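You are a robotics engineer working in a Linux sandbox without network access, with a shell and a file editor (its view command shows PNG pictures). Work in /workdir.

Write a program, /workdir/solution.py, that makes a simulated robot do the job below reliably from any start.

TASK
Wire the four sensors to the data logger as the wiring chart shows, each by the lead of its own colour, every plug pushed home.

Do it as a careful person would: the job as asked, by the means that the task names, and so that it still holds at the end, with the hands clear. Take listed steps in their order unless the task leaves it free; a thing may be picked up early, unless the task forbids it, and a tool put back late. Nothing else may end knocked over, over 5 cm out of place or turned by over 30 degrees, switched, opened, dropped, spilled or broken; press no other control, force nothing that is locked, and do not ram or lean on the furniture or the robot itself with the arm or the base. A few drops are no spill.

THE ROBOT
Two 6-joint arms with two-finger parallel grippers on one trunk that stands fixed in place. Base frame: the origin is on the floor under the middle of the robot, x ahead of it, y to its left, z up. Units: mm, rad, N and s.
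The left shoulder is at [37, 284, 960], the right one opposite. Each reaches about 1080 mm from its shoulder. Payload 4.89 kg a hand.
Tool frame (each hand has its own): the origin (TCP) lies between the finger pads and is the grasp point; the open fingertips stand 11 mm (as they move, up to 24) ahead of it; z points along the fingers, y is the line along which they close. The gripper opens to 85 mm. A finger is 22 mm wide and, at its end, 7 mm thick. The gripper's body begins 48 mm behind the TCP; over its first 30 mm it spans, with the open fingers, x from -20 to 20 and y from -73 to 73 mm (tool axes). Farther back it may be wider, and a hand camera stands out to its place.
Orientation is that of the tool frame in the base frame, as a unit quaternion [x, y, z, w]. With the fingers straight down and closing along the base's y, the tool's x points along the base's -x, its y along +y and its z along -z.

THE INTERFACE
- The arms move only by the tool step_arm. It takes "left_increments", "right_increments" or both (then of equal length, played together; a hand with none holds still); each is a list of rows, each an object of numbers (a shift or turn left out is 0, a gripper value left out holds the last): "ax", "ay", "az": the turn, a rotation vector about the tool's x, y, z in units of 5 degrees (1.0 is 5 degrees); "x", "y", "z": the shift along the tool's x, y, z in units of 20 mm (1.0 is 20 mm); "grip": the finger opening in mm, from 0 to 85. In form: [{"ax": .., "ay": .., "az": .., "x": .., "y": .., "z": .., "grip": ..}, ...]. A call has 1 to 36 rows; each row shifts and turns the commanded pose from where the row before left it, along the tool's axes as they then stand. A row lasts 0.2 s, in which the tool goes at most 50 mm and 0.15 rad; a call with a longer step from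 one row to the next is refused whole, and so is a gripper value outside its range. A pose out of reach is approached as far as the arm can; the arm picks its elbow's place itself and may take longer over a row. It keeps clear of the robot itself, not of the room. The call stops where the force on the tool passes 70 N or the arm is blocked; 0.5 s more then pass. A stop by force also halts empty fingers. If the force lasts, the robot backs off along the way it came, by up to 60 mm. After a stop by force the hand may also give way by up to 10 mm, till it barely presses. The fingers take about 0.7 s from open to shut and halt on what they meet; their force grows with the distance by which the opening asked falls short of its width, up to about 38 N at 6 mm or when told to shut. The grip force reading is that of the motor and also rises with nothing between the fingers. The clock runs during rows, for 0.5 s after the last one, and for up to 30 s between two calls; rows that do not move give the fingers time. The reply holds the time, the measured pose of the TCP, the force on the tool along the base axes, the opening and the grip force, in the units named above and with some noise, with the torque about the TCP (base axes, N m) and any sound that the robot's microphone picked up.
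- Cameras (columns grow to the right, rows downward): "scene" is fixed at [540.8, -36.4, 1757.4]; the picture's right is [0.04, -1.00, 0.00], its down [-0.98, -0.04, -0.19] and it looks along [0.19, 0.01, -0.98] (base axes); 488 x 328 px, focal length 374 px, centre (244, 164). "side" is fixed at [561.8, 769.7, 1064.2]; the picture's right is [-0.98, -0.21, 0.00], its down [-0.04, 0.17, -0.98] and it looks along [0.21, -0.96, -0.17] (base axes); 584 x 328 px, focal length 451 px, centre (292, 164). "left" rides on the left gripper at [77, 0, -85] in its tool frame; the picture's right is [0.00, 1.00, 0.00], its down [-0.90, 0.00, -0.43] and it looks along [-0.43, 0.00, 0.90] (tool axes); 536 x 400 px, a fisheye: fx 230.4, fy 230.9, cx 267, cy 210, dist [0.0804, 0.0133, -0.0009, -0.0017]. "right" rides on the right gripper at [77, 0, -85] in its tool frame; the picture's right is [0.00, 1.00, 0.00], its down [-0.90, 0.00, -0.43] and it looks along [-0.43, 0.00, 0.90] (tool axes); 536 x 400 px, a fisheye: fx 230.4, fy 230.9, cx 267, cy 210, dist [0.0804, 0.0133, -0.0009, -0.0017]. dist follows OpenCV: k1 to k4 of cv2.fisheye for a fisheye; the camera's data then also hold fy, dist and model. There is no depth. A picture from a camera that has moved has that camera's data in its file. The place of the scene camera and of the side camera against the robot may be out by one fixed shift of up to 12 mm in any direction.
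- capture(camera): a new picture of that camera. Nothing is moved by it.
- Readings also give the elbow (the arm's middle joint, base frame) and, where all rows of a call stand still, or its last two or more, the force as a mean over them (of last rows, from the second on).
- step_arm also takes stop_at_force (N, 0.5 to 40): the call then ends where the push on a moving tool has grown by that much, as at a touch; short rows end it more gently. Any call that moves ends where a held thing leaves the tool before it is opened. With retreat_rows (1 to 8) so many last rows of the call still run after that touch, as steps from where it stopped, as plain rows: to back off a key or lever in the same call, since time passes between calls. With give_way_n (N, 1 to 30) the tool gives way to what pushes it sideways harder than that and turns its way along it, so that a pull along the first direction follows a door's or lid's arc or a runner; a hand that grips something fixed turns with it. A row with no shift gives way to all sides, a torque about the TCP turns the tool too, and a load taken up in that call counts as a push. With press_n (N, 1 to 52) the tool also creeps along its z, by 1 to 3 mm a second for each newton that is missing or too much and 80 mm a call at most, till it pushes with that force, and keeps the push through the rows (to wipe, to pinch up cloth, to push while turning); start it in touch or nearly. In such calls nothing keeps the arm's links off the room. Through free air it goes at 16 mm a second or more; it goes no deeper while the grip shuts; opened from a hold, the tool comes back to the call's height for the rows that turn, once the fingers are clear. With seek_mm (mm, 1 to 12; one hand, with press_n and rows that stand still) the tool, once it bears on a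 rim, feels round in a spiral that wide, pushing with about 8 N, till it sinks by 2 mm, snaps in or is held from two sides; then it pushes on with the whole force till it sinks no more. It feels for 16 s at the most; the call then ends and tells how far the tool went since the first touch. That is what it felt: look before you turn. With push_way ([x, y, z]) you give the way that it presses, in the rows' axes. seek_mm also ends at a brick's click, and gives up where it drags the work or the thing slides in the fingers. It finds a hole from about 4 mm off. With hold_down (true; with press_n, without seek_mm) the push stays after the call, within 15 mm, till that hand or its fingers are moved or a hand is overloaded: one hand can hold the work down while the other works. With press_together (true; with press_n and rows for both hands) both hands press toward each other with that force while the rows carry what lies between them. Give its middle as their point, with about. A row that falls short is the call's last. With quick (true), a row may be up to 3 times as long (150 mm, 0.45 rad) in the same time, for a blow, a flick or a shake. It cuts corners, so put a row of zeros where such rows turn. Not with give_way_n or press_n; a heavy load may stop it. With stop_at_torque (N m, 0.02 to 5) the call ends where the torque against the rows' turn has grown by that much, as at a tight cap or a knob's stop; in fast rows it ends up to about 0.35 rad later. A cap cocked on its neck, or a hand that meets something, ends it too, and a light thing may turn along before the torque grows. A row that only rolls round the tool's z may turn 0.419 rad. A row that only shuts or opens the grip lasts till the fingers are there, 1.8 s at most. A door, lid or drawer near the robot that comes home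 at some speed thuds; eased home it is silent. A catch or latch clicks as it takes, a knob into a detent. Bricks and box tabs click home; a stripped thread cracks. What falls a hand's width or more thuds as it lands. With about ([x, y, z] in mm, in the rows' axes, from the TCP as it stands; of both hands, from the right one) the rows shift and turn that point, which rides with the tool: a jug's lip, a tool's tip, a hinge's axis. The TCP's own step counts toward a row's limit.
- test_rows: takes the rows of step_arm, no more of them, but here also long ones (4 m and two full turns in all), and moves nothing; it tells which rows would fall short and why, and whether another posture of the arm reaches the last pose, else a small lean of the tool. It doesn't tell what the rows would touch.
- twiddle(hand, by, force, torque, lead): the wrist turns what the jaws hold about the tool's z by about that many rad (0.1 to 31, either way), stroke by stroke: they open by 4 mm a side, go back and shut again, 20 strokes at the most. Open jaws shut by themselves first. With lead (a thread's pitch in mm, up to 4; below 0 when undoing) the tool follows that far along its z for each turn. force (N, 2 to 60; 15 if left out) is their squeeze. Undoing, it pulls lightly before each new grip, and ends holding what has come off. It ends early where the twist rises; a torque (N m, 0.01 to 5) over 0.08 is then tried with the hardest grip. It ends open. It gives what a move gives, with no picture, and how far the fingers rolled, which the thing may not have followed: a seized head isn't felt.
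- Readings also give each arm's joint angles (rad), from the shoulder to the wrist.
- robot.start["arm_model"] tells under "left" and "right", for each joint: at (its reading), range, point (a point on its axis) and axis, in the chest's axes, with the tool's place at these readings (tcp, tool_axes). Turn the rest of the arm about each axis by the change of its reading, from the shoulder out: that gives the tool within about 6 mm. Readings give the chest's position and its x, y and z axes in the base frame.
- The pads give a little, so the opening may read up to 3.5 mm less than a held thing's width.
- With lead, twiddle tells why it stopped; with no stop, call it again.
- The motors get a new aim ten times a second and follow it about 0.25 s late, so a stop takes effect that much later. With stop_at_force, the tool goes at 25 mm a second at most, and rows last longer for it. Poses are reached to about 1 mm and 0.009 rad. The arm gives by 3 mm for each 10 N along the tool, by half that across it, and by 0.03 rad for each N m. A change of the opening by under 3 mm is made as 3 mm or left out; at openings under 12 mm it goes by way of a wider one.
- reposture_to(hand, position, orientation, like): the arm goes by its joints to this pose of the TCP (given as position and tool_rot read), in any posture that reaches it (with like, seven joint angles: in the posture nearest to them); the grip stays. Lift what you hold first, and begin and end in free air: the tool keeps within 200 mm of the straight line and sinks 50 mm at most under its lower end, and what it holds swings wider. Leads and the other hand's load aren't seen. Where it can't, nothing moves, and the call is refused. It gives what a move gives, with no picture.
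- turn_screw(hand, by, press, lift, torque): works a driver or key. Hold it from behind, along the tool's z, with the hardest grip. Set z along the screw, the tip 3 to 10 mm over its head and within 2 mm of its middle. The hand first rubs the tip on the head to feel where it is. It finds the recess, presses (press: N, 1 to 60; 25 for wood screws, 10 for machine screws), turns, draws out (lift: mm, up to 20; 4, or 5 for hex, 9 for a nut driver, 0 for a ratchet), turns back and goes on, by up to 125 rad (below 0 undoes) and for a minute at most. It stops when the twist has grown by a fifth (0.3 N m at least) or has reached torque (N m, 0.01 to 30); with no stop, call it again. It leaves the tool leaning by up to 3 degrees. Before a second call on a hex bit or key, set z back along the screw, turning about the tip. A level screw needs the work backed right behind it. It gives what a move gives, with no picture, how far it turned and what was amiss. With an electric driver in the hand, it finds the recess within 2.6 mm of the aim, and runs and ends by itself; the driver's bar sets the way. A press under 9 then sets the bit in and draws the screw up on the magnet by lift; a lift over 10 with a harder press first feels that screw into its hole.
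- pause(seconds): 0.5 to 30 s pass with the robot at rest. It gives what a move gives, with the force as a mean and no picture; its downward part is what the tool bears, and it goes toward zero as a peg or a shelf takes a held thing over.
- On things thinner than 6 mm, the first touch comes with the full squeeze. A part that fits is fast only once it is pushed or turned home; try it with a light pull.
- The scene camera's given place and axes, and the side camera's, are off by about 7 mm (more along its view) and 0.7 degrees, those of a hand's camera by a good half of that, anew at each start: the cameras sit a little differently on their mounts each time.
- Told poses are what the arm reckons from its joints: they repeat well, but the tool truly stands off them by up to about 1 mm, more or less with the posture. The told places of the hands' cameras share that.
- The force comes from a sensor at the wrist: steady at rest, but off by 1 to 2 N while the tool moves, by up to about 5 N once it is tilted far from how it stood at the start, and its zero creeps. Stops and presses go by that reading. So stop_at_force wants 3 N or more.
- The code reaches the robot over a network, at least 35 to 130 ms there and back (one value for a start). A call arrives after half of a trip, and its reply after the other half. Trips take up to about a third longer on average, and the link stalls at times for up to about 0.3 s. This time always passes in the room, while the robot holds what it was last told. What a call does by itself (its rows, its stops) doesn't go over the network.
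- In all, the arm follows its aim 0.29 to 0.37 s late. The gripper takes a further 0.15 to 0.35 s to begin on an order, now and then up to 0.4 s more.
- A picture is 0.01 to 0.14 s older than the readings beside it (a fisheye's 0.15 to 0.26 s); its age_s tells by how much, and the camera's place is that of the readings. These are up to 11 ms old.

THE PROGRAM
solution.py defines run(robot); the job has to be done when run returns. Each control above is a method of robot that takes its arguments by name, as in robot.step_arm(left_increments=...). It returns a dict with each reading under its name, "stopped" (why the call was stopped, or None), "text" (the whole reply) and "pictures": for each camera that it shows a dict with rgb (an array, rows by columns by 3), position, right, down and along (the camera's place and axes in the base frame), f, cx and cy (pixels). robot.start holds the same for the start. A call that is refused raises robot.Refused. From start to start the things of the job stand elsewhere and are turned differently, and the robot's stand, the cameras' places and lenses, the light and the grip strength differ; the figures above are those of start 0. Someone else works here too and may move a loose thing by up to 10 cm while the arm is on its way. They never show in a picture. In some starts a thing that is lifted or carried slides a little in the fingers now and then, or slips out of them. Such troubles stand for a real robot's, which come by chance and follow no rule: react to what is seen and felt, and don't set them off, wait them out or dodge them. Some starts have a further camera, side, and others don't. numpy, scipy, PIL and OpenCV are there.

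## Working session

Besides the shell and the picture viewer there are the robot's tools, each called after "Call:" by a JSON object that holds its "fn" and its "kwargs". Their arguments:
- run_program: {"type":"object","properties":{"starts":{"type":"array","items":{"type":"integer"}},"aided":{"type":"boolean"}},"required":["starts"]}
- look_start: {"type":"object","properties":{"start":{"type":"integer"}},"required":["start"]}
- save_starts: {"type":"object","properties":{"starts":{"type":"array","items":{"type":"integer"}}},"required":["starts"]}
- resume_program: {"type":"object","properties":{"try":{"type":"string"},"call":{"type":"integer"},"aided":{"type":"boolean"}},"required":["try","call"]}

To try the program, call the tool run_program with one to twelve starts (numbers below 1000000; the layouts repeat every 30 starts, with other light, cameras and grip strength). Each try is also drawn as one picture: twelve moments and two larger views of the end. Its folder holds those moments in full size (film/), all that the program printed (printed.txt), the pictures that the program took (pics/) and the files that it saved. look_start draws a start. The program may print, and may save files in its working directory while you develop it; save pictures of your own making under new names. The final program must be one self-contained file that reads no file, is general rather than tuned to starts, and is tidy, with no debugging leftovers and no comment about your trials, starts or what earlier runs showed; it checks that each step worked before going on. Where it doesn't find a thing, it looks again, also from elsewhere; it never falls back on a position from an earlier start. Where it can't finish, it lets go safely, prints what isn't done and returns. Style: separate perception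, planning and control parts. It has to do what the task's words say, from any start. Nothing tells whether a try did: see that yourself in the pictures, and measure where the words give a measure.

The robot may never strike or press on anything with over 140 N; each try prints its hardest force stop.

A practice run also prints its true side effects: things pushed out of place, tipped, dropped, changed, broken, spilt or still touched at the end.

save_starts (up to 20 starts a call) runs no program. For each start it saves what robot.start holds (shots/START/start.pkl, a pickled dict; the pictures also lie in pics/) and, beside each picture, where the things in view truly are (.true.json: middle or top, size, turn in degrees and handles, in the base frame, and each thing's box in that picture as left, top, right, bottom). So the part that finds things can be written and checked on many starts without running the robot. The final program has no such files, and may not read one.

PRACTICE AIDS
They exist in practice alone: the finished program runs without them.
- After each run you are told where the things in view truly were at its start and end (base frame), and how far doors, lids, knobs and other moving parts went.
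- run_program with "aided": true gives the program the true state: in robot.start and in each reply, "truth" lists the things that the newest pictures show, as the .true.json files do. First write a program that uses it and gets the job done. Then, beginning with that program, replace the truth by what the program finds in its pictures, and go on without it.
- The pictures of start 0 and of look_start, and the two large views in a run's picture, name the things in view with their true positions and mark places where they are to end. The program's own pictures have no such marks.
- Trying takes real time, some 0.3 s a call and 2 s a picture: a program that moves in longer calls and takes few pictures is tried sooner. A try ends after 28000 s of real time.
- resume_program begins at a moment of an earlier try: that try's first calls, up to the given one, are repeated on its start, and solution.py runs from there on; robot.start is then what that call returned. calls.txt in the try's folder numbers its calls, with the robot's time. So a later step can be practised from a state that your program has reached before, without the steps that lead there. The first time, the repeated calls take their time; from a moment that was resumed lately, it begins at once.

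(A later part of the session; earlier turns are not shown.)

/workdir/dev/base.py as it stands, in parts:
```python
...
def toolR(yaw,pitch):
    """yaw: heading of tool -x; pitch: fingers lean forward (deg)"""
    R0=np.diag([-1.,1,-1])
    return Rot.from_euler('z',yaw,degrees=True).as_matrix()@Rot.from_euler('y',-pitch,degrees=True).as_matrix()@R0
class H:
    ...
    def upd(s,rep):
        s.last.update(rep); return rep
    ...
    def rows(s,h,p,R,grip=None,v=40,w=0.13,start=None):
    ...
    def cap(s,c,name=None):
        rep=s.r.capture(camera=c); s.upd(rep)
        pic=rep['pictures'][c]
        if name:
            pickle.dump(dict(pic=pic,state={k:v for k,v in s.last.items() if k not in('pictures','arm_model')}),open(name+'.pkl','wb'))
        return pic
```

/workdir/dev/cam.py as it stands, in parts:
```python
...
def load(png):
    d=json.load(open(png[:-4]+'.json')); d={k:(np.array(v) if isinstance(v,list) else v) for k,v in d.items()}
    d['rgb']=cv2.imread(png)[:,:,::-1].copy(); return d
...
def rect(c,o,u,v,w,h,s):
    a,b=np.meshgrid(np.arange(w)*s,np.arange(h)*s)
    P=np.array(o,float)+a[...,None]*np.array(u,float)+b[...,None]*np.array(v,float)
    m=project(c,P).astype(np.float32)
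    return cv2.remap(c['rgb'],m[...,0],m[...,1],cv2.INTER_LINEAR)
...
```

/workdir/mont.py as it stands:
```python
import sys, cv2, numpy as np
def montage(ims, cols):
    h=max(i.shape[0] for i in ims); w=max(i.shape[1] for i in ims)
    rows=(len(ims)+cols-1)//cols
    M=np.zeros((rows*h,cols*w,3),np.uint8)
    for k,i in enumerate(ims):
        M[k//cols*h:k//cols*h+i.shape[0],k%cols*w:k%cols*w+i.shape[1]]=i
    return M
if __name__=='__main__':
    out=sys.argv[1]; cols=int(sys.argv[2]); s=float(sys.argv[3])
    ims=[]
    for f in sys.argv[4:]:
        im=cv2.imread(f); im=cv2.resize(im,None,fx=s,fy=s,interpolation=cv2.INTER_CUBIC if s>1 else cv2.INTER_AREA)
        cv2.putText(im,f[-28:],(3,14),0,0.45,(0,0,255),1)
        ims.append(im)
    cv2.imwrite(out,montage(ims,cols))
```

Call:
{"fn": "resume_program", "kwargs": {"try": "004_start0", "call": 21, "aided": true}}

```text
start 0: the program ran to its end; ended at 167 s after 102 calls; force stops 0; side effects: yellow lead a is still touched; picture: runs/005_start0/film.png
truly, at the start (base frame, mm): red lead middle [681.0, -321.0, 743.0]; red plug middle [675.0, -203.0, 747.0], turned -1.0 degrees; red plug middle [717.0, -208.0, 747.0], turned 172.0 degrees; yellow lead middle [752.0, 112.0, 743.0]; yellow plug middle [769.0, -5.0, 747.0], turned 19.0 degrees; yellow plug middle [808.0, 8.0, 747.0], turned -170.0 degrees; blue lead middle [648.0, 111.0, 743.0]; blue plug middle [639.0, -6.0, 747.0], turned 7.0 degrees; blue plug middle [680.0, -2.0, 747.0], turned -176.0 degrees; green lead middle [783.0, -268.0, 743.0]; green plug middle [754.0, -154.0, 747.0], turned 19.0 degrees; green plug middle [796.0, -151.0, 747.0], turned -177.0 degrees
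truly, at the end (base frame, mm): red lead middle [681.0, -321.0, 743.0]; red plug middle [675.0, -203.0, 747.0], turned -1.0 degrees; red plug middle [717.0, -208.0, 747.0], turned 172.0 degrees; yellow lead middle [727.0, 93.0, 755.0]; yellow plug middle [821.0, 58.0, 785.0], turned 90.0 degrees; yellow plug middle [810.0, 10.0, 746.0], turned 31.0 degrees; blue lead middle [648.0, 111.0, 743.0]; blue plug middle [639.0, -6.0, 747.0], turned 7.0 degrees; blue plug middle [680.0, -2.0, 747.0], turned -176.0 degrees; green lead middle [783.0, -268.0, 743.0]; green plug middle [754.0, -154.0, 747.0], turned 19.0 degrees; green plug middle [796.0, -151.0, 747.0], turned -177.0 degrees; wiring chart middle [1073.0, 81.0, 873.0], turned -86.0 degrees; bleed cap middle [690.0, -585.0, 752.0], turned -90.0 degrees; black sieve middle [825.0, 445.0, 756.0], turned -110.0 degrees; cell head middle [800.0, -500.0, 765.0], turned -90.0 degrees
 []
[ 5.5 -0.3  2.1] [-0.1  0.1 -0.4] [-1.76, -0.62, -1.31] [0.0, 0.16, -0.01] 12.8 []
[ 6.8 -0.3  2.2] [-0.1  0.3 -0.4] [-4.39, -0.07, -0.73] [0.02, 0.18, 0.02] 12.8 []
OFF (0, -1)
[-0.2  0.6 -0.6] [ 0.2  0.2 -0.1] [0.5, 0.08, -0.45] [0.02, 0.09, 0.01] 12.8 []
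[ 4.   0.5 -0.9] [ 0.2  0.5 -0.1] [-5.39, 0.05, 0.45] [0.02, 0.15, 0.02] 12.8 []
[ 4.1  0.4 -0.8] [ 0.2  0.7 -0.1] [-9.49, 0.66, 1.69] [0.07, 0.2, 0.06] 12.8 []
OFF (0, -2)
[-0.2 -0.2 -1.8] [-0.2 -0.3 -0. ] [0.48, -0.36, -0.21] [0.09, 0.02, 0.03] 12.8 []
[ 4.   0.2 -4. ] [-0.2  0.1 -0.2] [-4.8, 0.52, -0.33] [0.0, 0.18, 0.02] 12.8 []
[ 4.1  0.1 -3.9] [-0.1  0.4 -0.1] [-11.95, 1.46, 0.88] [-0.02, 0.26, 0.04] 12.8 []
OFF (0, -3)
[ 0.  -0.4 -3. ] [0.3 0.2 0.4] [0.2, -0.02, 0.07] [0.02, 0.08, 0.01] 12.3 []
[ 4.  -0.5 -3.2] [0.4 0.4 0.3] [-5.49, 0.33, -0.01] [0.03, 0.26, 0.04] 12.3 []
[ 4.1 -0.6 -3.1] [0.4 0.7 0.3] [-11.33, 0.91, 1.07] [0.04, 0.29, 0.06] 12.3 []
OFF (1, 0)
[ 0.3  1.3 -0.6] [ 0.2 -0.  -0.1] [0.18, -0.13, -0.08] [0.03, 0.03, 0.02] 12.3 []
[5.1 0.1 0.5] [ 0.2 -0.  -0.2] [-2.23, -1.41, 0.6] [-0.04, 0.08, -0.03] 12.3 []
[ 6.7 -0.5  1.2] [ 0.2 -0.  -0.3] [-4.49, -2.46, 2.43] [0.0, 0.06, -0.04] 12.3 []
OFF (2, 0)
[-0.1  1.7 -0.2] [-0.  -0.   0.2] [0.45, 0.06, -0.45] [0.0, 0.04, 0.01] 12.3 []
[5.1 0.8 0.5] [-0.2  0.1  0.1] [-3.85, -1.75, 0.84] [0.0, 0.1, -0.02] 12.3 []
[ 6.7 -0.3  0.9] [-0.4 -0.  -0.2] [-4.93, -4.7, 2.74] [0.0, 0.02, -0.09] 12.3 []
OFF (3, 0)
[0.  3.5 0.2] [0.1 0.2 0.1] [0.45, 0.38, -0.35] [-0.03, 0.05, 0.0] 12.3 []
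[ 4.3  3.6 -0.1] [0.1 0.4 0.1] [-5.65, 0.6, 1.12] [0.04, 0.13, 0.07] 12.3 []
[4.5 3.5 0.1] [0.2 0.8 0.2] [-12.23, 1.25, 1.88] [0.03, 0.26, 0.07] 12.3 []
OFF (-1, 0)
[-0.4 -0.4 -0.4] [ 0.4 -0.  -0.3] [0.5, 0.33, -0.43] [-0.02, 0.04, 0.01] 12.3 []
[ 5.5 -0.7  0.6] [ 0.3 -0.  -0.3] [-2.46, -0.6, 1.31] [-0.04, -0.01, -0.02] 12.3 []
[ 6.6 -0.8  0.5] [ 0.4  0.1 -0.3] [-5.46, 0.66, 3.43] [-0.08, 0.05, -0.01] 12.3 []
OFF (-2, 0)
[-0.1 -1.9  0.4] [-0.1 -0.  -0.2] [0.43, -0.11, -0.25] [0.02, 0.06, 0.02] 12.3 []
[ 5.2 -2.5 -0.2] [-0.1 -0.  -0.2] [-1.37, 0.47, -0.18] [0.02, 0.0, 0.01] 12.3 []
[ 6.3 -0.7  0.2] [ 0.1 -0.   0. ] [-3.5, 3.36, 1.07] [0.13, -0.03, 0.15] 12.3 []
OFF (-3, 0)
[ 0.4 -3.3  0.2] [-0.  -0.   0.2] [0.11, 0.01, -0.74] [0.02, 0.0, 0.01] 12.3 []
[ 5.1 -2.5 -0.4] [-0.2  0.1  0.3] [-1.7, 0.53, 0.04] [0.09, 0.07, 0.05] 12.3 []
[ 6.7 -1.3  0.2] [0.1 0.2 0.6] [-4.39, 4.11, 1.71] [0.05, 0.07, 0.13] 12.3 []
       yellow plug [821.0, 58.0, 785.0] 90.0 90 [776.0, 794.0]
```

```bash
cd /workdir; head -58 runs/005_start0/printed.txt
```

```text
       yellow plug [822.0, 61.0, 785.0] 89.0 89 [776.0, 794.0]
[ 0.1 -0.1  0.3] [ 0.1  0.2 -0.1] [0.31, 0.05, -0.42] [-0.05, 0.05, -0.02] 12.8 []
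[ 1.7 -0.2  0.4] [ 0.1  0.2 -0.1] [0.08, 0.04, -0.1] [-0.06, 0.02, -0.03] 12.8 []
[2.8 0.  0.1] [ 0.1  0.2 -0.1] [-0.17, 0.1, 0.03] [0.0, 0.03, 0.01] 12.3 []
[ 3.5 -0.7  0.5] [ 0.1  0.2 -0.3] [-0.08, -2.13, 0.38] [-0.11, -0.02, -0.11] 12.3 []
[ 4.  -0.6  0.6] [ 0.1  0.2 -0.3] [-1.45, -3.12, 0.52] [-0.04, 0.04, -0.09] 12.3 []
[ 4.7 -0.7  0.6] [ 0.1  0.3 -0.3] [-1.89, -3.14, 0.61] [-0.07, 0.03, -0.08] 12.3 []
[ 5.6 -0.6  0.5] [ 0.1  0.3 -0.3] [-3.15, -3.05, 1.05] [-0.03, 0.01, -0.09] 12.3 []
[ 6.1 -0.6  0.5] [ 0.1  0.4 -0.3] [-3.98, -2.95, 1.38] [-0.04, 0.07, -0.09] 12.3 []
[ 6.4 -0.7  0.6] [ 0.1  0.4 -0.3] [-4.6, -2.87, 1.69] [-0.07, 0.03, -0.09] 12.3 []
[ 6.9 -0.7  0.7] [ 0.1  0.4 -0.3] [-6.14, -2.89, 2.2] [-0.04, 0.11, -0.08] 12.3 []
[ 7.3 -0.7  0.7] [ 0.2  0.5 -0.2] [-7.23, -2.66, 2.36] [-0.03, 0.08, -0.08] 12.3 []
[ 8.1 -0.5  0.9] [ 0.   0.7 -0.2] [-9.27, -2.34, 2.48] [-0.07, 0.07, -0.07] 12.3 []
[ 8.5 -0.5  0.9] [ 0.   0.7 -0.2] [-10.54, -2.11, 2.49] [-0.04, 0.14, -0.06] 12.3 []
[ 8.9 -0.9  1. ] [ 0.   0.8 -0.2] [-12.75, -1.69, 2.41] [-0.05, 0.2, -0.04] 12.3 []
[ 9.3 -1.   1. ] [ 0.   0.8 -0.2] [-14.07, -1.46, 2.45] [-0.04, 0.24, -0.04] 12.3 []
[10.8 -0.8  0.8] [ 0.   0.8 -0.2] [-13.09, -1.47, 1.81] [-0.04, 0.21, -0.06] 12.3 []
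[11.3 -0.8  0.7] [ 0.   0.8 -0.2] [-12.99, -1.61, 1.69] [-0.05, 0.23, -0.07] 12.3 []
[12.7 -0.7  0.9] [ 0.   0.8 -0.2] [-13.05, -1.47, 1.75] [-0.06, 0.17, -0.05] 12.3 ['heard: snap']
[13.2 -0.9  0.8] [ 0.   0.8 -0.2] [-13.08, -1.49, 1.84] [-0.09, 0.17, -0.06] 12.3 []
[13.5 -0.9  0.8] [ 0.   0.9 -0.2] [-17.29, -1.07, 2.35] [-0.07, 0.16, -0.01] 12.3 []
       yellow plug [835.0, 60.0, 785.0] 87.0 89 [776.0, 795.0]
[13.4 -0.9  0.7] [ 0.1  0.7 -0.3] [-12.15, -1.63, 1.64] [-0.07, 0.15, -0.06] 12.3 []
[13.4 -0.9  0.7] [ 0.1  0.7 -0.3] [-8.99, -2.01, 1.17] [-0.1, 0.15, -0.08] 12.3 []
[13.3 -0.8  0.6] [-0.1  0.4 -0.4] [-2.32, -3.05, -1.37] [-0.12, 0.08, -0.11] 12.3 []
[13.3 -0.8  0.5] [-0.1  0.3 -0.4] [0.96, -3.52, -1.84] [-0.14, -0.02, -0.13] 12.3 []
[13.2 -0.8  0.4] [-0.1 -0.  -0.4] [6.7, -4.3, -2.83] [-0.17, -0.11, -0.15] 12.3 []
[13.1 -0.7  0.3] [-0.1 -0.1 -0.4] [10.04, -4.72, -3.24] [-0.12, -0.17, -0.14] 12.3 []
[11.5 -0.8  0.4] [-0.1 -0.3 -0.4] [12.75, -5.19, -3.27] [-0.13, -0.23, -0.15] 12.3 []
[10.2 -0.4  0.3] [-0.1 -0.3 -0.4] [12.73, -5.46, -2.73] [-0.11, -0.21, -0.15] 12.3 []
[ 6.7 -0.5  0.5] [ 0.  -0.  -0.2] [8.05, -4.7, -1.83] [0.0, 0.04, -0.12] 12.3 []
[ 3.6 -0.5  0.7] [ 0.   0.3 -0.2] [1.82, -3.64, -1.7] [0.02, 0.13, -0.07] 12.3 ['heard: pop']
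[2.4 0.4 0.5] [ 0.1  0.2 -0.1] [0.65, -0.46, -0.14] [0.06, 0.11, 0.03] 12.3 []
[0.8 0.3 1.1] [ 0.1  0.2 -0.1] [0.81, -0.58, -0.24] [0.14, 0.13, 0.05] 12.3 []
[-0.2  0.6  1.1] [ 0.1  0.2 -0.1] [0.71, -0.38, -0.02] [0.06, 0.15, 0.03] 12.3 []
[-2.2  0.5  1.1] [ 0.1  0.2 -0.1] [0.69, 0.02, 0.17] [0.03, 0.11, 0.0] 12.3 []
[-3.1  0.4  1. ] [ 0.1  0.2 -0.1] [0.55, -0.05, -0.15] [-0.01, 0.07, -0.01] 12.3 []
[-5.2  0.3  1. ] [ 0.1  0.2 -0.1] [0.61, -0.37, -0.9] [0.04, 0.06, 0.01] 12.3 []
       yellow plug [816.0, 61.0, 786.0] 89.0 90 [777.0, 795.0]
OFF (0, 1)
[-0.1 -0.5  0.9] [ 0.2 -0.3 -0.1] [0.52, -0.01, -0.44] [-0.02, 0.07, 0.01] 12.3 []
[ 5.5 -0.7  0.3] [ 0.2 -0.1 -0.2] [-2.46, -1.32, -1.25] [0.01, 0.12, -0.01] 12.3 []
[ 6.7 -0.9  0.5] [ 0.1 -0.  -0.1] [-5.37, -0.49, -0.97] [0.03, 0.18, 0.01] 12.3 []
OFF (0, 2)
[-0.6 -0.2  2.2] [0.1 0.2 0.5] [0.39, -0.02, -0.59] [0.01, 0.05, 0.0] 12.3 []
[ 5.  -0.7  1.3] [ 0.1 -0.   0.4] [-1.16, -1.17, -0.99] [-0.04, 0.12, -0.05] 12.8 []
[ 6.  -0.6  1.5] [-0.   0.1  0.2] [-3.7, -2.43, -1.25] [-0.05, 0.12, -0.08] 12.8 []
OFF (0, 3)
[-0.2 -0.4  2.6] [ 0.1 -0.1 -0.3] [0.46, 0.1, -0.01] [-0.01, 0.09, 0.01] 12.8 []
[ 5.5 -0.3  2.1] [-0.1  0.1 -0.4] [-1.76, -0.62, -1.31] [0.0, 0.16, -0.01] 12.8 []
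[ 6.8 -0.3  2.2] [-0.1  0.3 -0.4] [-4.39, -0.07, -0.73] [0.02, 0.18, 0.02] 12.8 []
OFF (0, -1)
[-0.2  0.6 -0.6] [ 0.2  0.2 -0.1] [0.5, 0.08, -0.45] [0.02, 0.09, 0.01] 12.8 []
[ 4.   0.5 -0.9] [ 0.2  0.5 -0.1] [-5.39, 0.05, 0.45] [0.02, 0.15, 0.02] 12.8 []
[ 4.1  0.4 -0.8] [ 0.2  0.7 -0.1] [-9.49, 0.66, 1.69] [0.07, 0.2, 0.06] 12.8 []
OFF (0, -2)
[-0.2 -0.2 -1.8] [-0.2 -0.3 -0. ] [0.48, -0.36, -0.21] [0.09, 0.02, 0.03] 12.8 []
[ 4.   0.2 -4. ] [-0.2  0.1 -0.2] [-4.8, 0.52, -0.33] [0.0, 0.18, 0.02] 12.8 []
```

```bash
cd /workdir; cat > dev/e4.py <<'EOF'
def run(robot):
    h=H(robot)
    def both(pl,Rl,pr,Rr):
        a=h.rows('left',np.array(pl,float),Rl);b=h.rows('right',np.array(pr,float),Rr)
        n=max(len(a),len(b))+2
        h.upd(robot.step_arm(left_increments=a+[{}]*(n-len(a)),right_increments=b+[{}]*(n-len(b))))
    both([620,170,960],toolR(0,30),[620,-170,960],toolR(0,30))
    h.cap('left','L'); h.cap('right','R')
    print(h.last['left_position'],h.last['right_position'])
EOF
cat dev/base.py dev/e4.py > solution.py
```

```text
(no output)
```

Call:
{"fn": "run_program", "kwargs": {"starts": [120,121,122,123,124,125,126,127,128,129], "aided": true}}

```text
start 120: the program ran to its end; ended at 2 s after 3 calls; force stops 0; side effects: none; picture: runs/006_start120/film.png
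truly, at the start (base frame, mm): red lead middle [681.0, -321.0, 743.0]; red plug middle [675.0, -203.0, 747.0], turned -1.0 degrees; red plug middle [717.0, -208.0, 747.0], turned 172.0 degrees; yellow lead middle [752.0, 112.0, 743.0]; yellow plug middle [769.0, -5.0, 747.0], turned 19.0 degrees; yellow plug middle [808.0, 8.0, 747.0], turned -170.0 degrees; blue lead middle [648.0, 111.0, 743.0]; blue plug middle [639.0, -6.0, 747.0], turned 7.0 degrees; blue plug middle [680.0, -2.0, 747.0], turned -176.0 degrees; green lead middle [783.0, -268.0, 743.0]; green plug middle [754.0, -154.0, 747.0], turned 19.0 degrees; green plug middle [796.0, -151.0, 747.0], turned -177.0 degrees; sieve lid middle [710.0, 445.0, 754.0], turned -90.0 degrees; black sieve middle [825.0, 445.0, 756.0], turned -110.0 degrees; teal sieve middle [705.0, 560.0, 756.0], turned -98.0 degrees
truly, at the end (base frame, mm): red lead middle [681.0, -321.0, 743.0]; red plug middle [675.0, -203.0, 747.0], turned -1.0 degrees; red plug middle [717.0, -208.0, 747.0], turned 172.0 degrees; yellow lead middle [752.0, 112.0, 743.0]; yellow plug middle [769.0, -5.0, 747.0], turned 19.0 degrees; yellow plug middle [808.0, 8.0, 747.0], turned -170.0 degrees; blue lead middle [648.0, 111.0, 743.0]; blue plug middle [639.0, -6.0, 747.0], turned 7.0 degrees; blue plug middle [680.0, -2.0, 747.0], turned -176.0 degrees; green lead middle [783.0, -268.0, 743.0]; green plug middle [754.0, -154.0, 747.0], turned 19.0 degrees; green plug middle [796.0, -151.0, 747.0], turned -177.0 degrees; sieve lid middle [710.0, 445.0, 754.0], turned -90.0 degrees; black sieve middle [825.0, 445.0, 756.0], turned -110.0 degrees; cell head middle [800.0, -500.0, 765.0], turned -90.0 degrees; teal sieve middle [705.0,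 560.0, 756.0], turned -98.0 degrees
[620.2, 170.5, 960.6] [620.1, -169.8, 959.6]

start 121: the program ran to its end; ended at 2 s after 3 calls; force stops 0; side effects: none; picture: runs/006_start121/film.png
truly, at the start (base frame, mm): red lead middle [696.0, -238.0, 744.0]; red plug middle [646.0, -133.0, 747.0], turned -168.0 degrees; red plug middle [687.0, -120.0, 747.0], turned -167.0 degrees; yellow lead middle [804.0, 141.0, 743.0]; yellow plug middle [739.0, 42.0, 747.0], turned -22.0 degrees; yellow plug middle [778.0, 26.0, 747.0], turned 149.0 degrees; blue lead middle [666.0, 264.0, 743.0]; blue plug middle [674.0, 147.0, 747.0], turned 15.0 degrees; blue plug middle [714.0, 157.0, 747.0], turned -167.0 degrees; green lead middle [750.0, -253.0, 744.0]; green plug middle [788.0, -140.0, 747.0], turned 154.0 degrees; green plug middle [821.0, -161.0, 747.0], turned 150.0 degrees
truly, at the end (base frame, mm): red lead middle [696.0, -238.0, 744.0]; red plug middle [646.0, -133.0, 747.0], turned -168.0 degrees; red plug middle [687.0, -120.0, 747.0], turned -167.0 degrees; yellow lead middle [804.0, 141.0, 743.0]; yellow plug middle [739.0, 42.0, 747.0], turned -22.0 degrees; yellow plug middle [778.0, 26.0, 747.0], turned 149.0 degrees; blue lead middle [666.0, 264.0, 743.0]; blue plug middle [674.0, 147.0, 747.0], turned 15.0 degrees; blue plug middle [714.0, 157.0, 747.0], turned -167.0 degrees; green lead middle [750.0, -253.0, 744.0]; green plug middle [788.0, -140.0, 747.0], turned 154.0 degrees; green plug middle [821.0, -161.0, 747.0], turned 150.0 degrees; sieve lid middle [710.0, 445.0, 754.0], turned -90.0 degrees; black sieve middle [825.0, 445.0, 756.0], turned -110.0 degrees; cell head middle [800.0, -500.0, 765.0], turned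 -90.0 degrees; teal sieve middle [705.0, 560.0, 756.0], turned -98.0 degrees
[619.2, 170.8, 960.1] [620.1, -169.5, 960.2]

start 122: the program ran to its end; ended at 2 s after 3 calls; force stops 0; side effects: none; picture: runs/006_start122/film.png
truly, at the start (base frame, mm): red lead middle [774.0, -343.0, 743.0]; red plug middle [724.0, -236.0, 747.0], turned 21.0 degrees; red plug middle [765.0, -225.0, 747.0], turned -166.0 degrees; yellow lead middle [833.0, 190.0, 743.0]; yellow plug middle [837.0, 72.0, 747.0], turned 13.0 degrees; yellow plug middle [878.0, 81.0, 747.0], turned -177.0 degrees; blue lead middle [773.0, 63.0, 743.0]; blue plug middle [799.0, -51.0, 747.0], turned 25.0 degrees; blue plug middle [838.0, -35.0, 747.0], turned -158.0 degrees; green lead middle [863.0, -320.0, 743.0]; green plug middle [822.0, -210.0, 747.0], turned -172.0 degrees; green plug middle [863.0, -202.0, 747.0], turned -170.0 degrees
truly, at the end (base frame, mm): red lead middle [774.0, -343.0, 743.0]; red plug middle [724.0, -236.0, 747.0], turned 21.0 degrees; red plug middle [765.0, -225.0, 747.0], turned -166.0 degrees; yellow lead middle [833.0, 190.0, 743.0]; yellow plug middle [837.0, 72.0, 747.0], turned 13.0 degrees; yellow plug middle [878.0, 81.0, 747.0], turned -177.0 degrees; blue lead middle [773.0, 63.0, 743.0]; blue plug middle [799.0, -51.0, 747.0], turned 25.0 degrees; blue plug middle [838.0, -35.0, 747.0], turned -158.0 degrees; green lead middle [863.0, -320.0, 743.0]; green plug middle [822.0, -210.0, 747.0], turned -172.0 degrees; green plug middle [863.0, -202.0, 747.0], turned -170.0 degrees; sieve lid middle [760.0, 395.0, 754.0], turned -90.0 degrees; black sieve middle [875.0, 395.0, 756.0], turned -110.0 degrees; teal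 sieve middle [755.0, 510.0, 756.0], turned -98.0 degrees
[619.7, 170.0, 960.0] [619.6, -169.8, 960.6]

start 123: the program ran to its end; ended at 2 s after 3 calls; force stops 0; side effects: none; picture: runs/006_start123/film.png
truly, at the start (base frame, mm): red lead middle [660.0, -127.0, 743.0]; red plug middle [659.0, -10.0, 747.0], turned -4.0 degrees; red plug middle [700.0, -17.0, 747.0], turned 170.0 degrees; yellow lead middle [821.0, 254.0, 743.0]; yellow plug middle [782.0, 145.0, 747.0], turned -14.0 degrees; yellow plug middle [822.0, 134.0, 747.0], turned 163.0 degrees; blue lead middle [709.0, 313.0, 743.0]; blue plug middle [668.0, 202.0, 747.0], turned -9.0 degrees; blue plug middle [709.0, 195.0, 747.0], turned 169.0 degrees; green lead middle [817.0, -114.0, 743.0]; green plug middle [766.0, -19.0, 747.0], turned -147.0 degrees; green plug middle [800.0, 5.0, 747.0], turned -146.0 degrees; sieve lid middle [710.0, 495.0, 754.0], turned -90.0 degrees; cell head middle [800.0, -450.0, 765.0], turned -90.0 degrees; black sieve middle [825.0, 495.0, 756.0], turned -110.0 degrees; bleed cap middle [690.0, -535.0, 752.0], turned -90.0 degrees
truly, at the end (base frame, mm): red lead middle [660.0, -127.0, 743.0]; red plug middle [659.0, -10.0, 747.0], turned -4.0 degrees; red plug middle [700.0, -17.0, 747.0], turned 170.0 degrees; yellow lead middle [821.0, 254.0, 743.0]; yellow plug middle [782.0, 145.0, 747.0], turned -14.0 degrees; yellow plug middle [822.0, 134.0, 747.0], turned 163.0 degrees; blue lead middle [709.0, 313.0, 743.0]; blue plug middle [668.0, 202.0, 747.0], turned -9.0 degrees; blue plug middle [709.0, 195.0, 747.0], turned 169.0 degrees; green lead middle [817.0, -114.0, 743.0]; green plug middle [766.0, -19.0, 747.0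], turned -147.0 degrees; green plug middle [800.0, 5.0, 747.0], turned -146.0 degrees; cell head middle [800.0, -450.0, 765.0], turned -90.0 degrees; sieve lid middle [710.0, 495.0, 754.0], turned -90.0 degrees; bleed cap middle [690.0, -535.0, 752.0], turned -90.0 degrees; black sieve middle [825.0, 495.0, 756.0], turned -110.0 degrees
[619.4, 170.4, 960.4] [619.7, -170.1, 959.7]

start 124: the program ran to its end; ended at 2 s after 3 calls; force stops 0; side effects: none; picture: runs/006_start124/film.png
truly, at the start (base frame, mm): red lead middle [745.0, -307.0, 743.0]; red plug middle [705.0, -196.0, 747.0], turned 19.0 degrees; red plug middle [746.0, -189.0, 747.0], turned -172.0 degrees; yellow lead middle [775.0, 159.0, 743.0]; yellow plug middle [793.0, 43.0, 747.0], turned -11.0 degrees; yellow plug middle [833.0, 56.0, 747.0], turned -163.0 degrees; blue lead middle [741.0, 94.0, 744.0]; blue plug middle [704.0, -17.0, 747.0], turned -9.0 degrees; blue plug middle [745.0, -23.0, 747.0], turned -8.0 degrees; green lead middle [767.0, -213.0, 743.0]; green plug middle [744.0, -98.0, 747.0], turned 148.0 degrees; green plug middle [780.0, -119.0, 747.0], turned 148.0 degrees
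truly, at the end (base frame, mm): red lead middle [745.0, -307.0, 743.0]; red plug middle [705.0, -196.0, 747.0], turned 19.0 degrees; red plug middle [746.0, -189.0, 747.0], turned -172.0 degrees; yellow lead middle [775.0, 159.0, 743.0]; yellow plug middle [793.0, 43.0, 747.0], turned -11.0 degrees; yellow plug middle [833.0, 56.0, 747.0], turned -163.0 degrees; blue lead middle [741.0, 94.0, 744.0]; blue plug middle [704.0, -17.0, 747.0], turned -9.0 degrees; blue plug middle [745.0, -23.0, 747.0], turned -8.0 degrees; green lead middle [767.0, -213.0, 743.0]; green plug middle [744.0, -98.0, 747.0], turned 148.0 degrees; green plug middle [780.0, -119.0, 747.0], turned 148.0 degrees; sieve lid middle [760.0, 395.0, 754.0], turned -90.0 degrees; black sieve middle [875.0, 395.0, 756.0], turned -110.0 degrees; teal sieve middle [755.0, 510.0, 756.0], turned -98.0 degrees
[619.6, 170.3, 960.3] [619.8, -169.4, 959.6]

start 125: the program ran to its end; ended at 3 s after 3 calls; force stops 0; side effects: none; picture: runs/006_start125/film.png
truly, at the start (base frame, mm): red lead middle [790.0, -351.0, 743.0]; red plug middle [723.0, -253.0, 747.0], turned -159.0 degrees; red plug middle [753.0, -243.0, 747.0], turned -153.0 degrees; yellow lead middle [866.0, 183.0, 743.0]; yellow plug middle [817.0, 77.0, 747.0], turned -17.0 degrees; yellow plug middle [857.0, 65.0, 747.0], turned 159.0 degrees; blue lead middle [728.0, 192.0, 743.0]; blue plug middle [721.0, 75.0, 747.0], turned 8.0 degrees; blue plug middle [763.0, 80.0, 747.0], turned -175.0 degrees; green lead middle [842.0, -345.0, 744.0]; green plug middle [812.0, -232.0, 746.0], turned -171.0 degrees; green plug middle [849.0, -227.0, 746.0], turned -175.0 degrees
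truly, at the end (base frame, mm): red lead middle [790.0, -351.0, 743.0]; red plug middle [723.0, -253.0, 747.0], turned -159.0 degrees; red plug middle [753.0, -243.0, 747.0], turned -153.0 degrees; yellow lead middle [866.0, 183.0, 743.0]; yellow plug middle [817.0, 77.0, 747.0], turned -17.0 degrees; yellow plug middle [857.0, 65.0, 747.0], turned 159.0 degrees; blue lead middle [728.0, 192.0, 743.0]; blue plug middle [721.0, 75.0, 747.0], turned 8.0 degrees; blue plug middle [763.0, 80.0, 747.0], turned -175.0 degrees; green lead middle [842.0, -345.0, 744.0]; green plug middle [812.0, -232.0, 746.0], turned -171.0 degrees; green plug middle [849.0, -227.0, 746.0], turned -175.0 degrees; sieve lid middle [760.0, 395.0, 754.0], turned -90.0 degrees; black sieve middle [875.0, 395.0, 756.0], turned -110.0 degrees; teal sieve middle [755.0, 510.0, 756.0], turned -98.0 degrees
[619.8, 170.1, 960.2] [619.3, -170.0, 960.3]

start 126: the program ran to its end; ended at 2 s after 3 calls; force stops 0; side effects: none; picture: runs/006_start126/film.png
truly, at the start (base frame, mm): red lead middle [725.0, -161.0, 743.0]; red plug middle [658.0, -64.0, 747.0], turned 30.0 degrees; red plug middle [697.0, -47.0, 747.0], turned -157.0 degrees; yellow lead middle [755.0, 190.0, 743.0]; yellow plug middle [771.0, 75.0, 747.0], turned -52.0 degrees; yellow plug middle [814.0, 85.0, 747.0], turned -164.0 degrees; blue lead middle [753.0, 179.0, 746.0]; blue plug middle [675.0, 93.0, 747.0], turned 150.0 degrees; blue plug middle [710.0, 66.0, 747.0], turned 150.0 degrees; green lead middle [816.0, -150.0, 743.0]; green plug middle [769.0, -47.0, 747.0], turned -159.0 degrees; green plug middle [808.0, -31.0, 747.0], turned -158.0 degrees
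truly, at the end (base frame, mm): red lead middle [725.0, -161.0, 743.0]; red plug middle [658.0, -64.0, 747.0], turned 30.0 degrees; red plug middle [697.0, -47.0, 747.0], turned -157.0 degrees; yellow lead middle [755.0, 190.0, 743.0]; yellow plug middle [771.0, 75.0, 747.0], turned -52.0 degrees; yellow plug middle [814.0, 85.0, 747.0], turned -164.0 degrees; blue lead middle [753.0, 179.0, 746.0]; blue plug middle [675.0, 93.0, 747.0], turned 150.0 degrees; blue plug middle [710.0, 66.0, 747.0], turned 150.0 degrees; green lead middle [816.0, -150.0, 743.0]; green plug middle [769.0, -47.0, 747.0], turned -159.0 degrees; green plug middle [808.0, -31.0, 747.0], turned -158.0 degrees; cell head middle [800.0, -450.0, 765.0], turned -90.0 degrees; sieve lid middle [710.0, 495.0, 754.0], turned -90.0 degrees; bleed cap middle [690.0, -535.0, 752.0], turned -90.0 degrees; black sieve middle [825.0, 495.0, 756.0], turned -110.0 degrees
[619.9, 170.1, 959.7] [619.9, -169.4, 959.9]

start 127: the program ran to its end; ended at 2 s after 3 calls; force stops 0; side effects: none; picture: runs/006_start127/film.png
truly, at the start (base frame, mm): red lead middle [633.0, -179.0, 742.0]; red plug middle [662.0, -64.0, 746.0], turned -25.0 degrees; red plug middle [700.0, -82.0, 746.0], turned -25.0 degrees; yellow lead middle [817.0, 220.0, 743.0]; yellow plug middle [773.0, 119.0, 747.0], turned -26.0 degrees; yellow plug middle [810.0, 101.0, 747.0], turned 153.0 degrees; blue lead middle [720.0, 190.0, 743.0]; blue plug middle [686.0, 77.0, 747.0], turned -5.0 degrees; blue plug middle [728.0, 72.0, 747.0], turned 172.0 degrees; green lead middle [815.0, -123.0, 743.0]; green plug middle [764.0, -22.0, 747.0], turned -157.0 degrees; green plug middle [802.0, -4.0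, 747.0], turned -155.0 degrees
truly, at the end (base frame, mm): red lead middle [633.0, -179.0, 742.0]; red plug middle [662.0, -64.0, 746.0], turned -25.0 degrees; red plug middle [700.0, -82.0, 746.0], turned -25.0 degrees; yellow lead middle [817.0, 220.0, 743.0]; yellow plug middle [773.0, 119.0, 747.0], turned -26.0 degrees; yellow plug middle [810.0, 101.0, 747.0], turned 153.0 degrees; blue lead middle [720.0, 190.0, 743.0]; blue plug middle [686.0, 77.0, 747.0], turned -5.0 degrees; blue plug middle [728.0, 72.0, 747.0], turned 172.0 degrees; green lead middle [815.0, -123.0, 743.0]; green plug middle [764.0, -22.0, 747.0], turned -157.0 degrees; green plug middle [802.0, -4.0, 747.0], turned -155.0 degrees; sieve lid middle [710.0, 445.0, 754.0], turned -90.0 degrees; black sieve middle [825.0, 445.0, 756.0], turned -110.0 degrees; cell head middle [800.0, -500.0, 765.0], turned -90.0 degrees
[620.1, 170.2, 960.4] [619.5, -169.2, 960.1]

start 128: the program ran to its end; ended at 2 s after 3 calls; force stops 0; side effects: none; picture: runs/006_start128/film.png
truly, at the start (base frame, mm): red lead middle [649.0, -156.0, 743.0]; red plug middle [660.0, -39.0, 747.0], turned -11.0 degrees; red plug middle [701.0, -51.0, 747.0], turned 164.0 degrees; yellow lead middle [735.0, 191.0, 743.0]; yellow plug middle [739.0, 73.0, 747.0], turned 13.0 degrees; yellow plug middle [780.0, 82.0, 747.0], turned -176.0 degrees; blue lead middle [665.0, 157.0, 743.0]; blue plug middle [638.0, 42.0, 747.0], turned -2.0 degrees; blue plug middle [680.0, 40.0, 747.0], turned 176.0 degrees; green lead middle [785.0, -265.0, 743.0]; green plug middle [743.0, -155.0, 747.0], turned 26.0 degrees; green plug middle [784.0, -147.0, 747.0], turned -170.0 degrees
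truly, at the end (base frame, mm): red lead middle [649.0, -156.0, 743.0]; red plug middle [660.0, -39.0, 747.0], turned -11.0 degrees; red plug middle [701.0, -51.0, 747.0], turned 164.0 degrees; yellow lead middle [735.0, 191.0, 743.0]; yellow plug middle [739.0, 73.0, 747.0], turned 13.0 degrees; yellow plug middle [780.0, 82.0, 747.0], turned -176.0 degrees; blue lead middle [665.0, 157.0, 743.0]; blue plug middle [638.0, 42.0, 747.0], turned -2.0 degrees; blue plug middle [680.0, 40.0, 747.0], turned 176.0 degrees; green lead middle [785.0, -265.0, 743.0]; green plug middle [743.0, -155.0, 747.0], turned 26.0 degrees; green plug middle [784.0, -147.0, 747.0], turned -170.0 degrees; sieve lid middle [710.0, 445.0, 754.0], turned -90.0 degrees; black sieve middle [825.0, 445.0, 756.0], turned -110.0 degrees; cell head middle [800.0, -500.0, 765.0], turned -90.0 degrees
[619.4, 170.2, 959.9] [619.6, -169.7, 960.4]

start 129: the program ran to its end; ended at 3 s after 3 calls; force stops 0; side effects: none; picture: runs/006_start129/film.png
truly, at the start (base frame, mm): red lead middle [644.0, -206.0, 743.0]; red plug middle [641.0, -88.0, 747.0], turned -3.0 degrees; red plug middle [682.0, -94.0, 747.0], turned 171.0 degrees; yellow lead middle [774.0, 176.0, 743.0]; yellow plug middle [766.0, 58.0, 747.0], turned 7.0 degrees; yellow plug middle [808.0, 63.0, 747.0], turned 178.0 degrees; blue lead middle [673.0, 217.0, 743.0]; blue plug middle [645.0, 103.0, 747.0], turned -2.0 degrees; blue plug middle [687.0, 100.0, 747.0], turned 175.0 degrees; green lead middle [812.0, -143.0, 743.0]; green plug middle [769.0, -34.0, 747.0], turned 26.0 degrees; green plug middle [810.0, -26.0, 747.0], turned -170.0 degrees; sieve lid middle [710.0, 445.0, 754.0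], turned -90.0 degrees
truly, at the end (base frame, mm): red lead middle [644.0, -206.0, 743.0]; red plug middle [641.0, -88.0, 747.0], turned -3.0 degrees; red plug middle [682.0, -94.0, 747.0], turned 171.0 degrees; yellow lead middle [774.0, 176.0, 743.0]; yellow plug middle [766.0, 58.0, 747.0], turned 7.0 degrees; yellow plug middle [808.0, 63.0, 747.0], turned 178.0 degrees; blue lead middle [673.0, 217.0, 743.0]; blue plug middle [645.0, 103.0, 747.0], turned -2.0 degrees; blue plug middle [687.0, 100.0, 747.0], turned 175.0 degrees; green lead middle [812.0, -143.0, 743.0]; green plug middle [769.0, -34.0, 747.0], turned 26.0 degrees; green plug middle [810.0, -26.0, 747.0], turned -170.0 degrees; sieve lid middle [710.0, 445.0, 754.0], turned -90.0 degrees; black sieve middle [825.0, 445.0, 756.0], turned -110.0 degrees; cell head middle [800.0, -500.0, 765.0], turned -90.0 degrees; teal sieve middle [705.0, 560.0, 756.0], turned -98.0 degrees
[619.5, 170.1, 959.9] [620.3, -169.7, 960.2]
```

```bash
cd /workdir; cat >> dev/cam.py <<'EOF'
def pk(f): return pickle.load(open(f,'rb'))['pic']
EOF
python3 - <<'EOF'
import sys; sys.path.insert(0,'dev')
from cam import *
from mont import montage
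ims=[]
for s in range(120,130):
    for h in 'LR':
        c=pk(f'runs/006_start{s}/{h}.pkl')
        ims.append(rect(c,[1050,450,740],[0,-1,0],[-1,0,0],400,220,2.25)[:,:,::-1])
cv2.imwrite('v/a.png',montage(ims,4))
cv2.imwrite('v/b.png',cv2.resize(np.hstack([pk(f'runs/006_start125/{h}.pkl')['rgb'] for h in 'LR'])[:,:,::-1],None,fx=1.4,fy=1.4))
EOF
```

```text
(no output)
```

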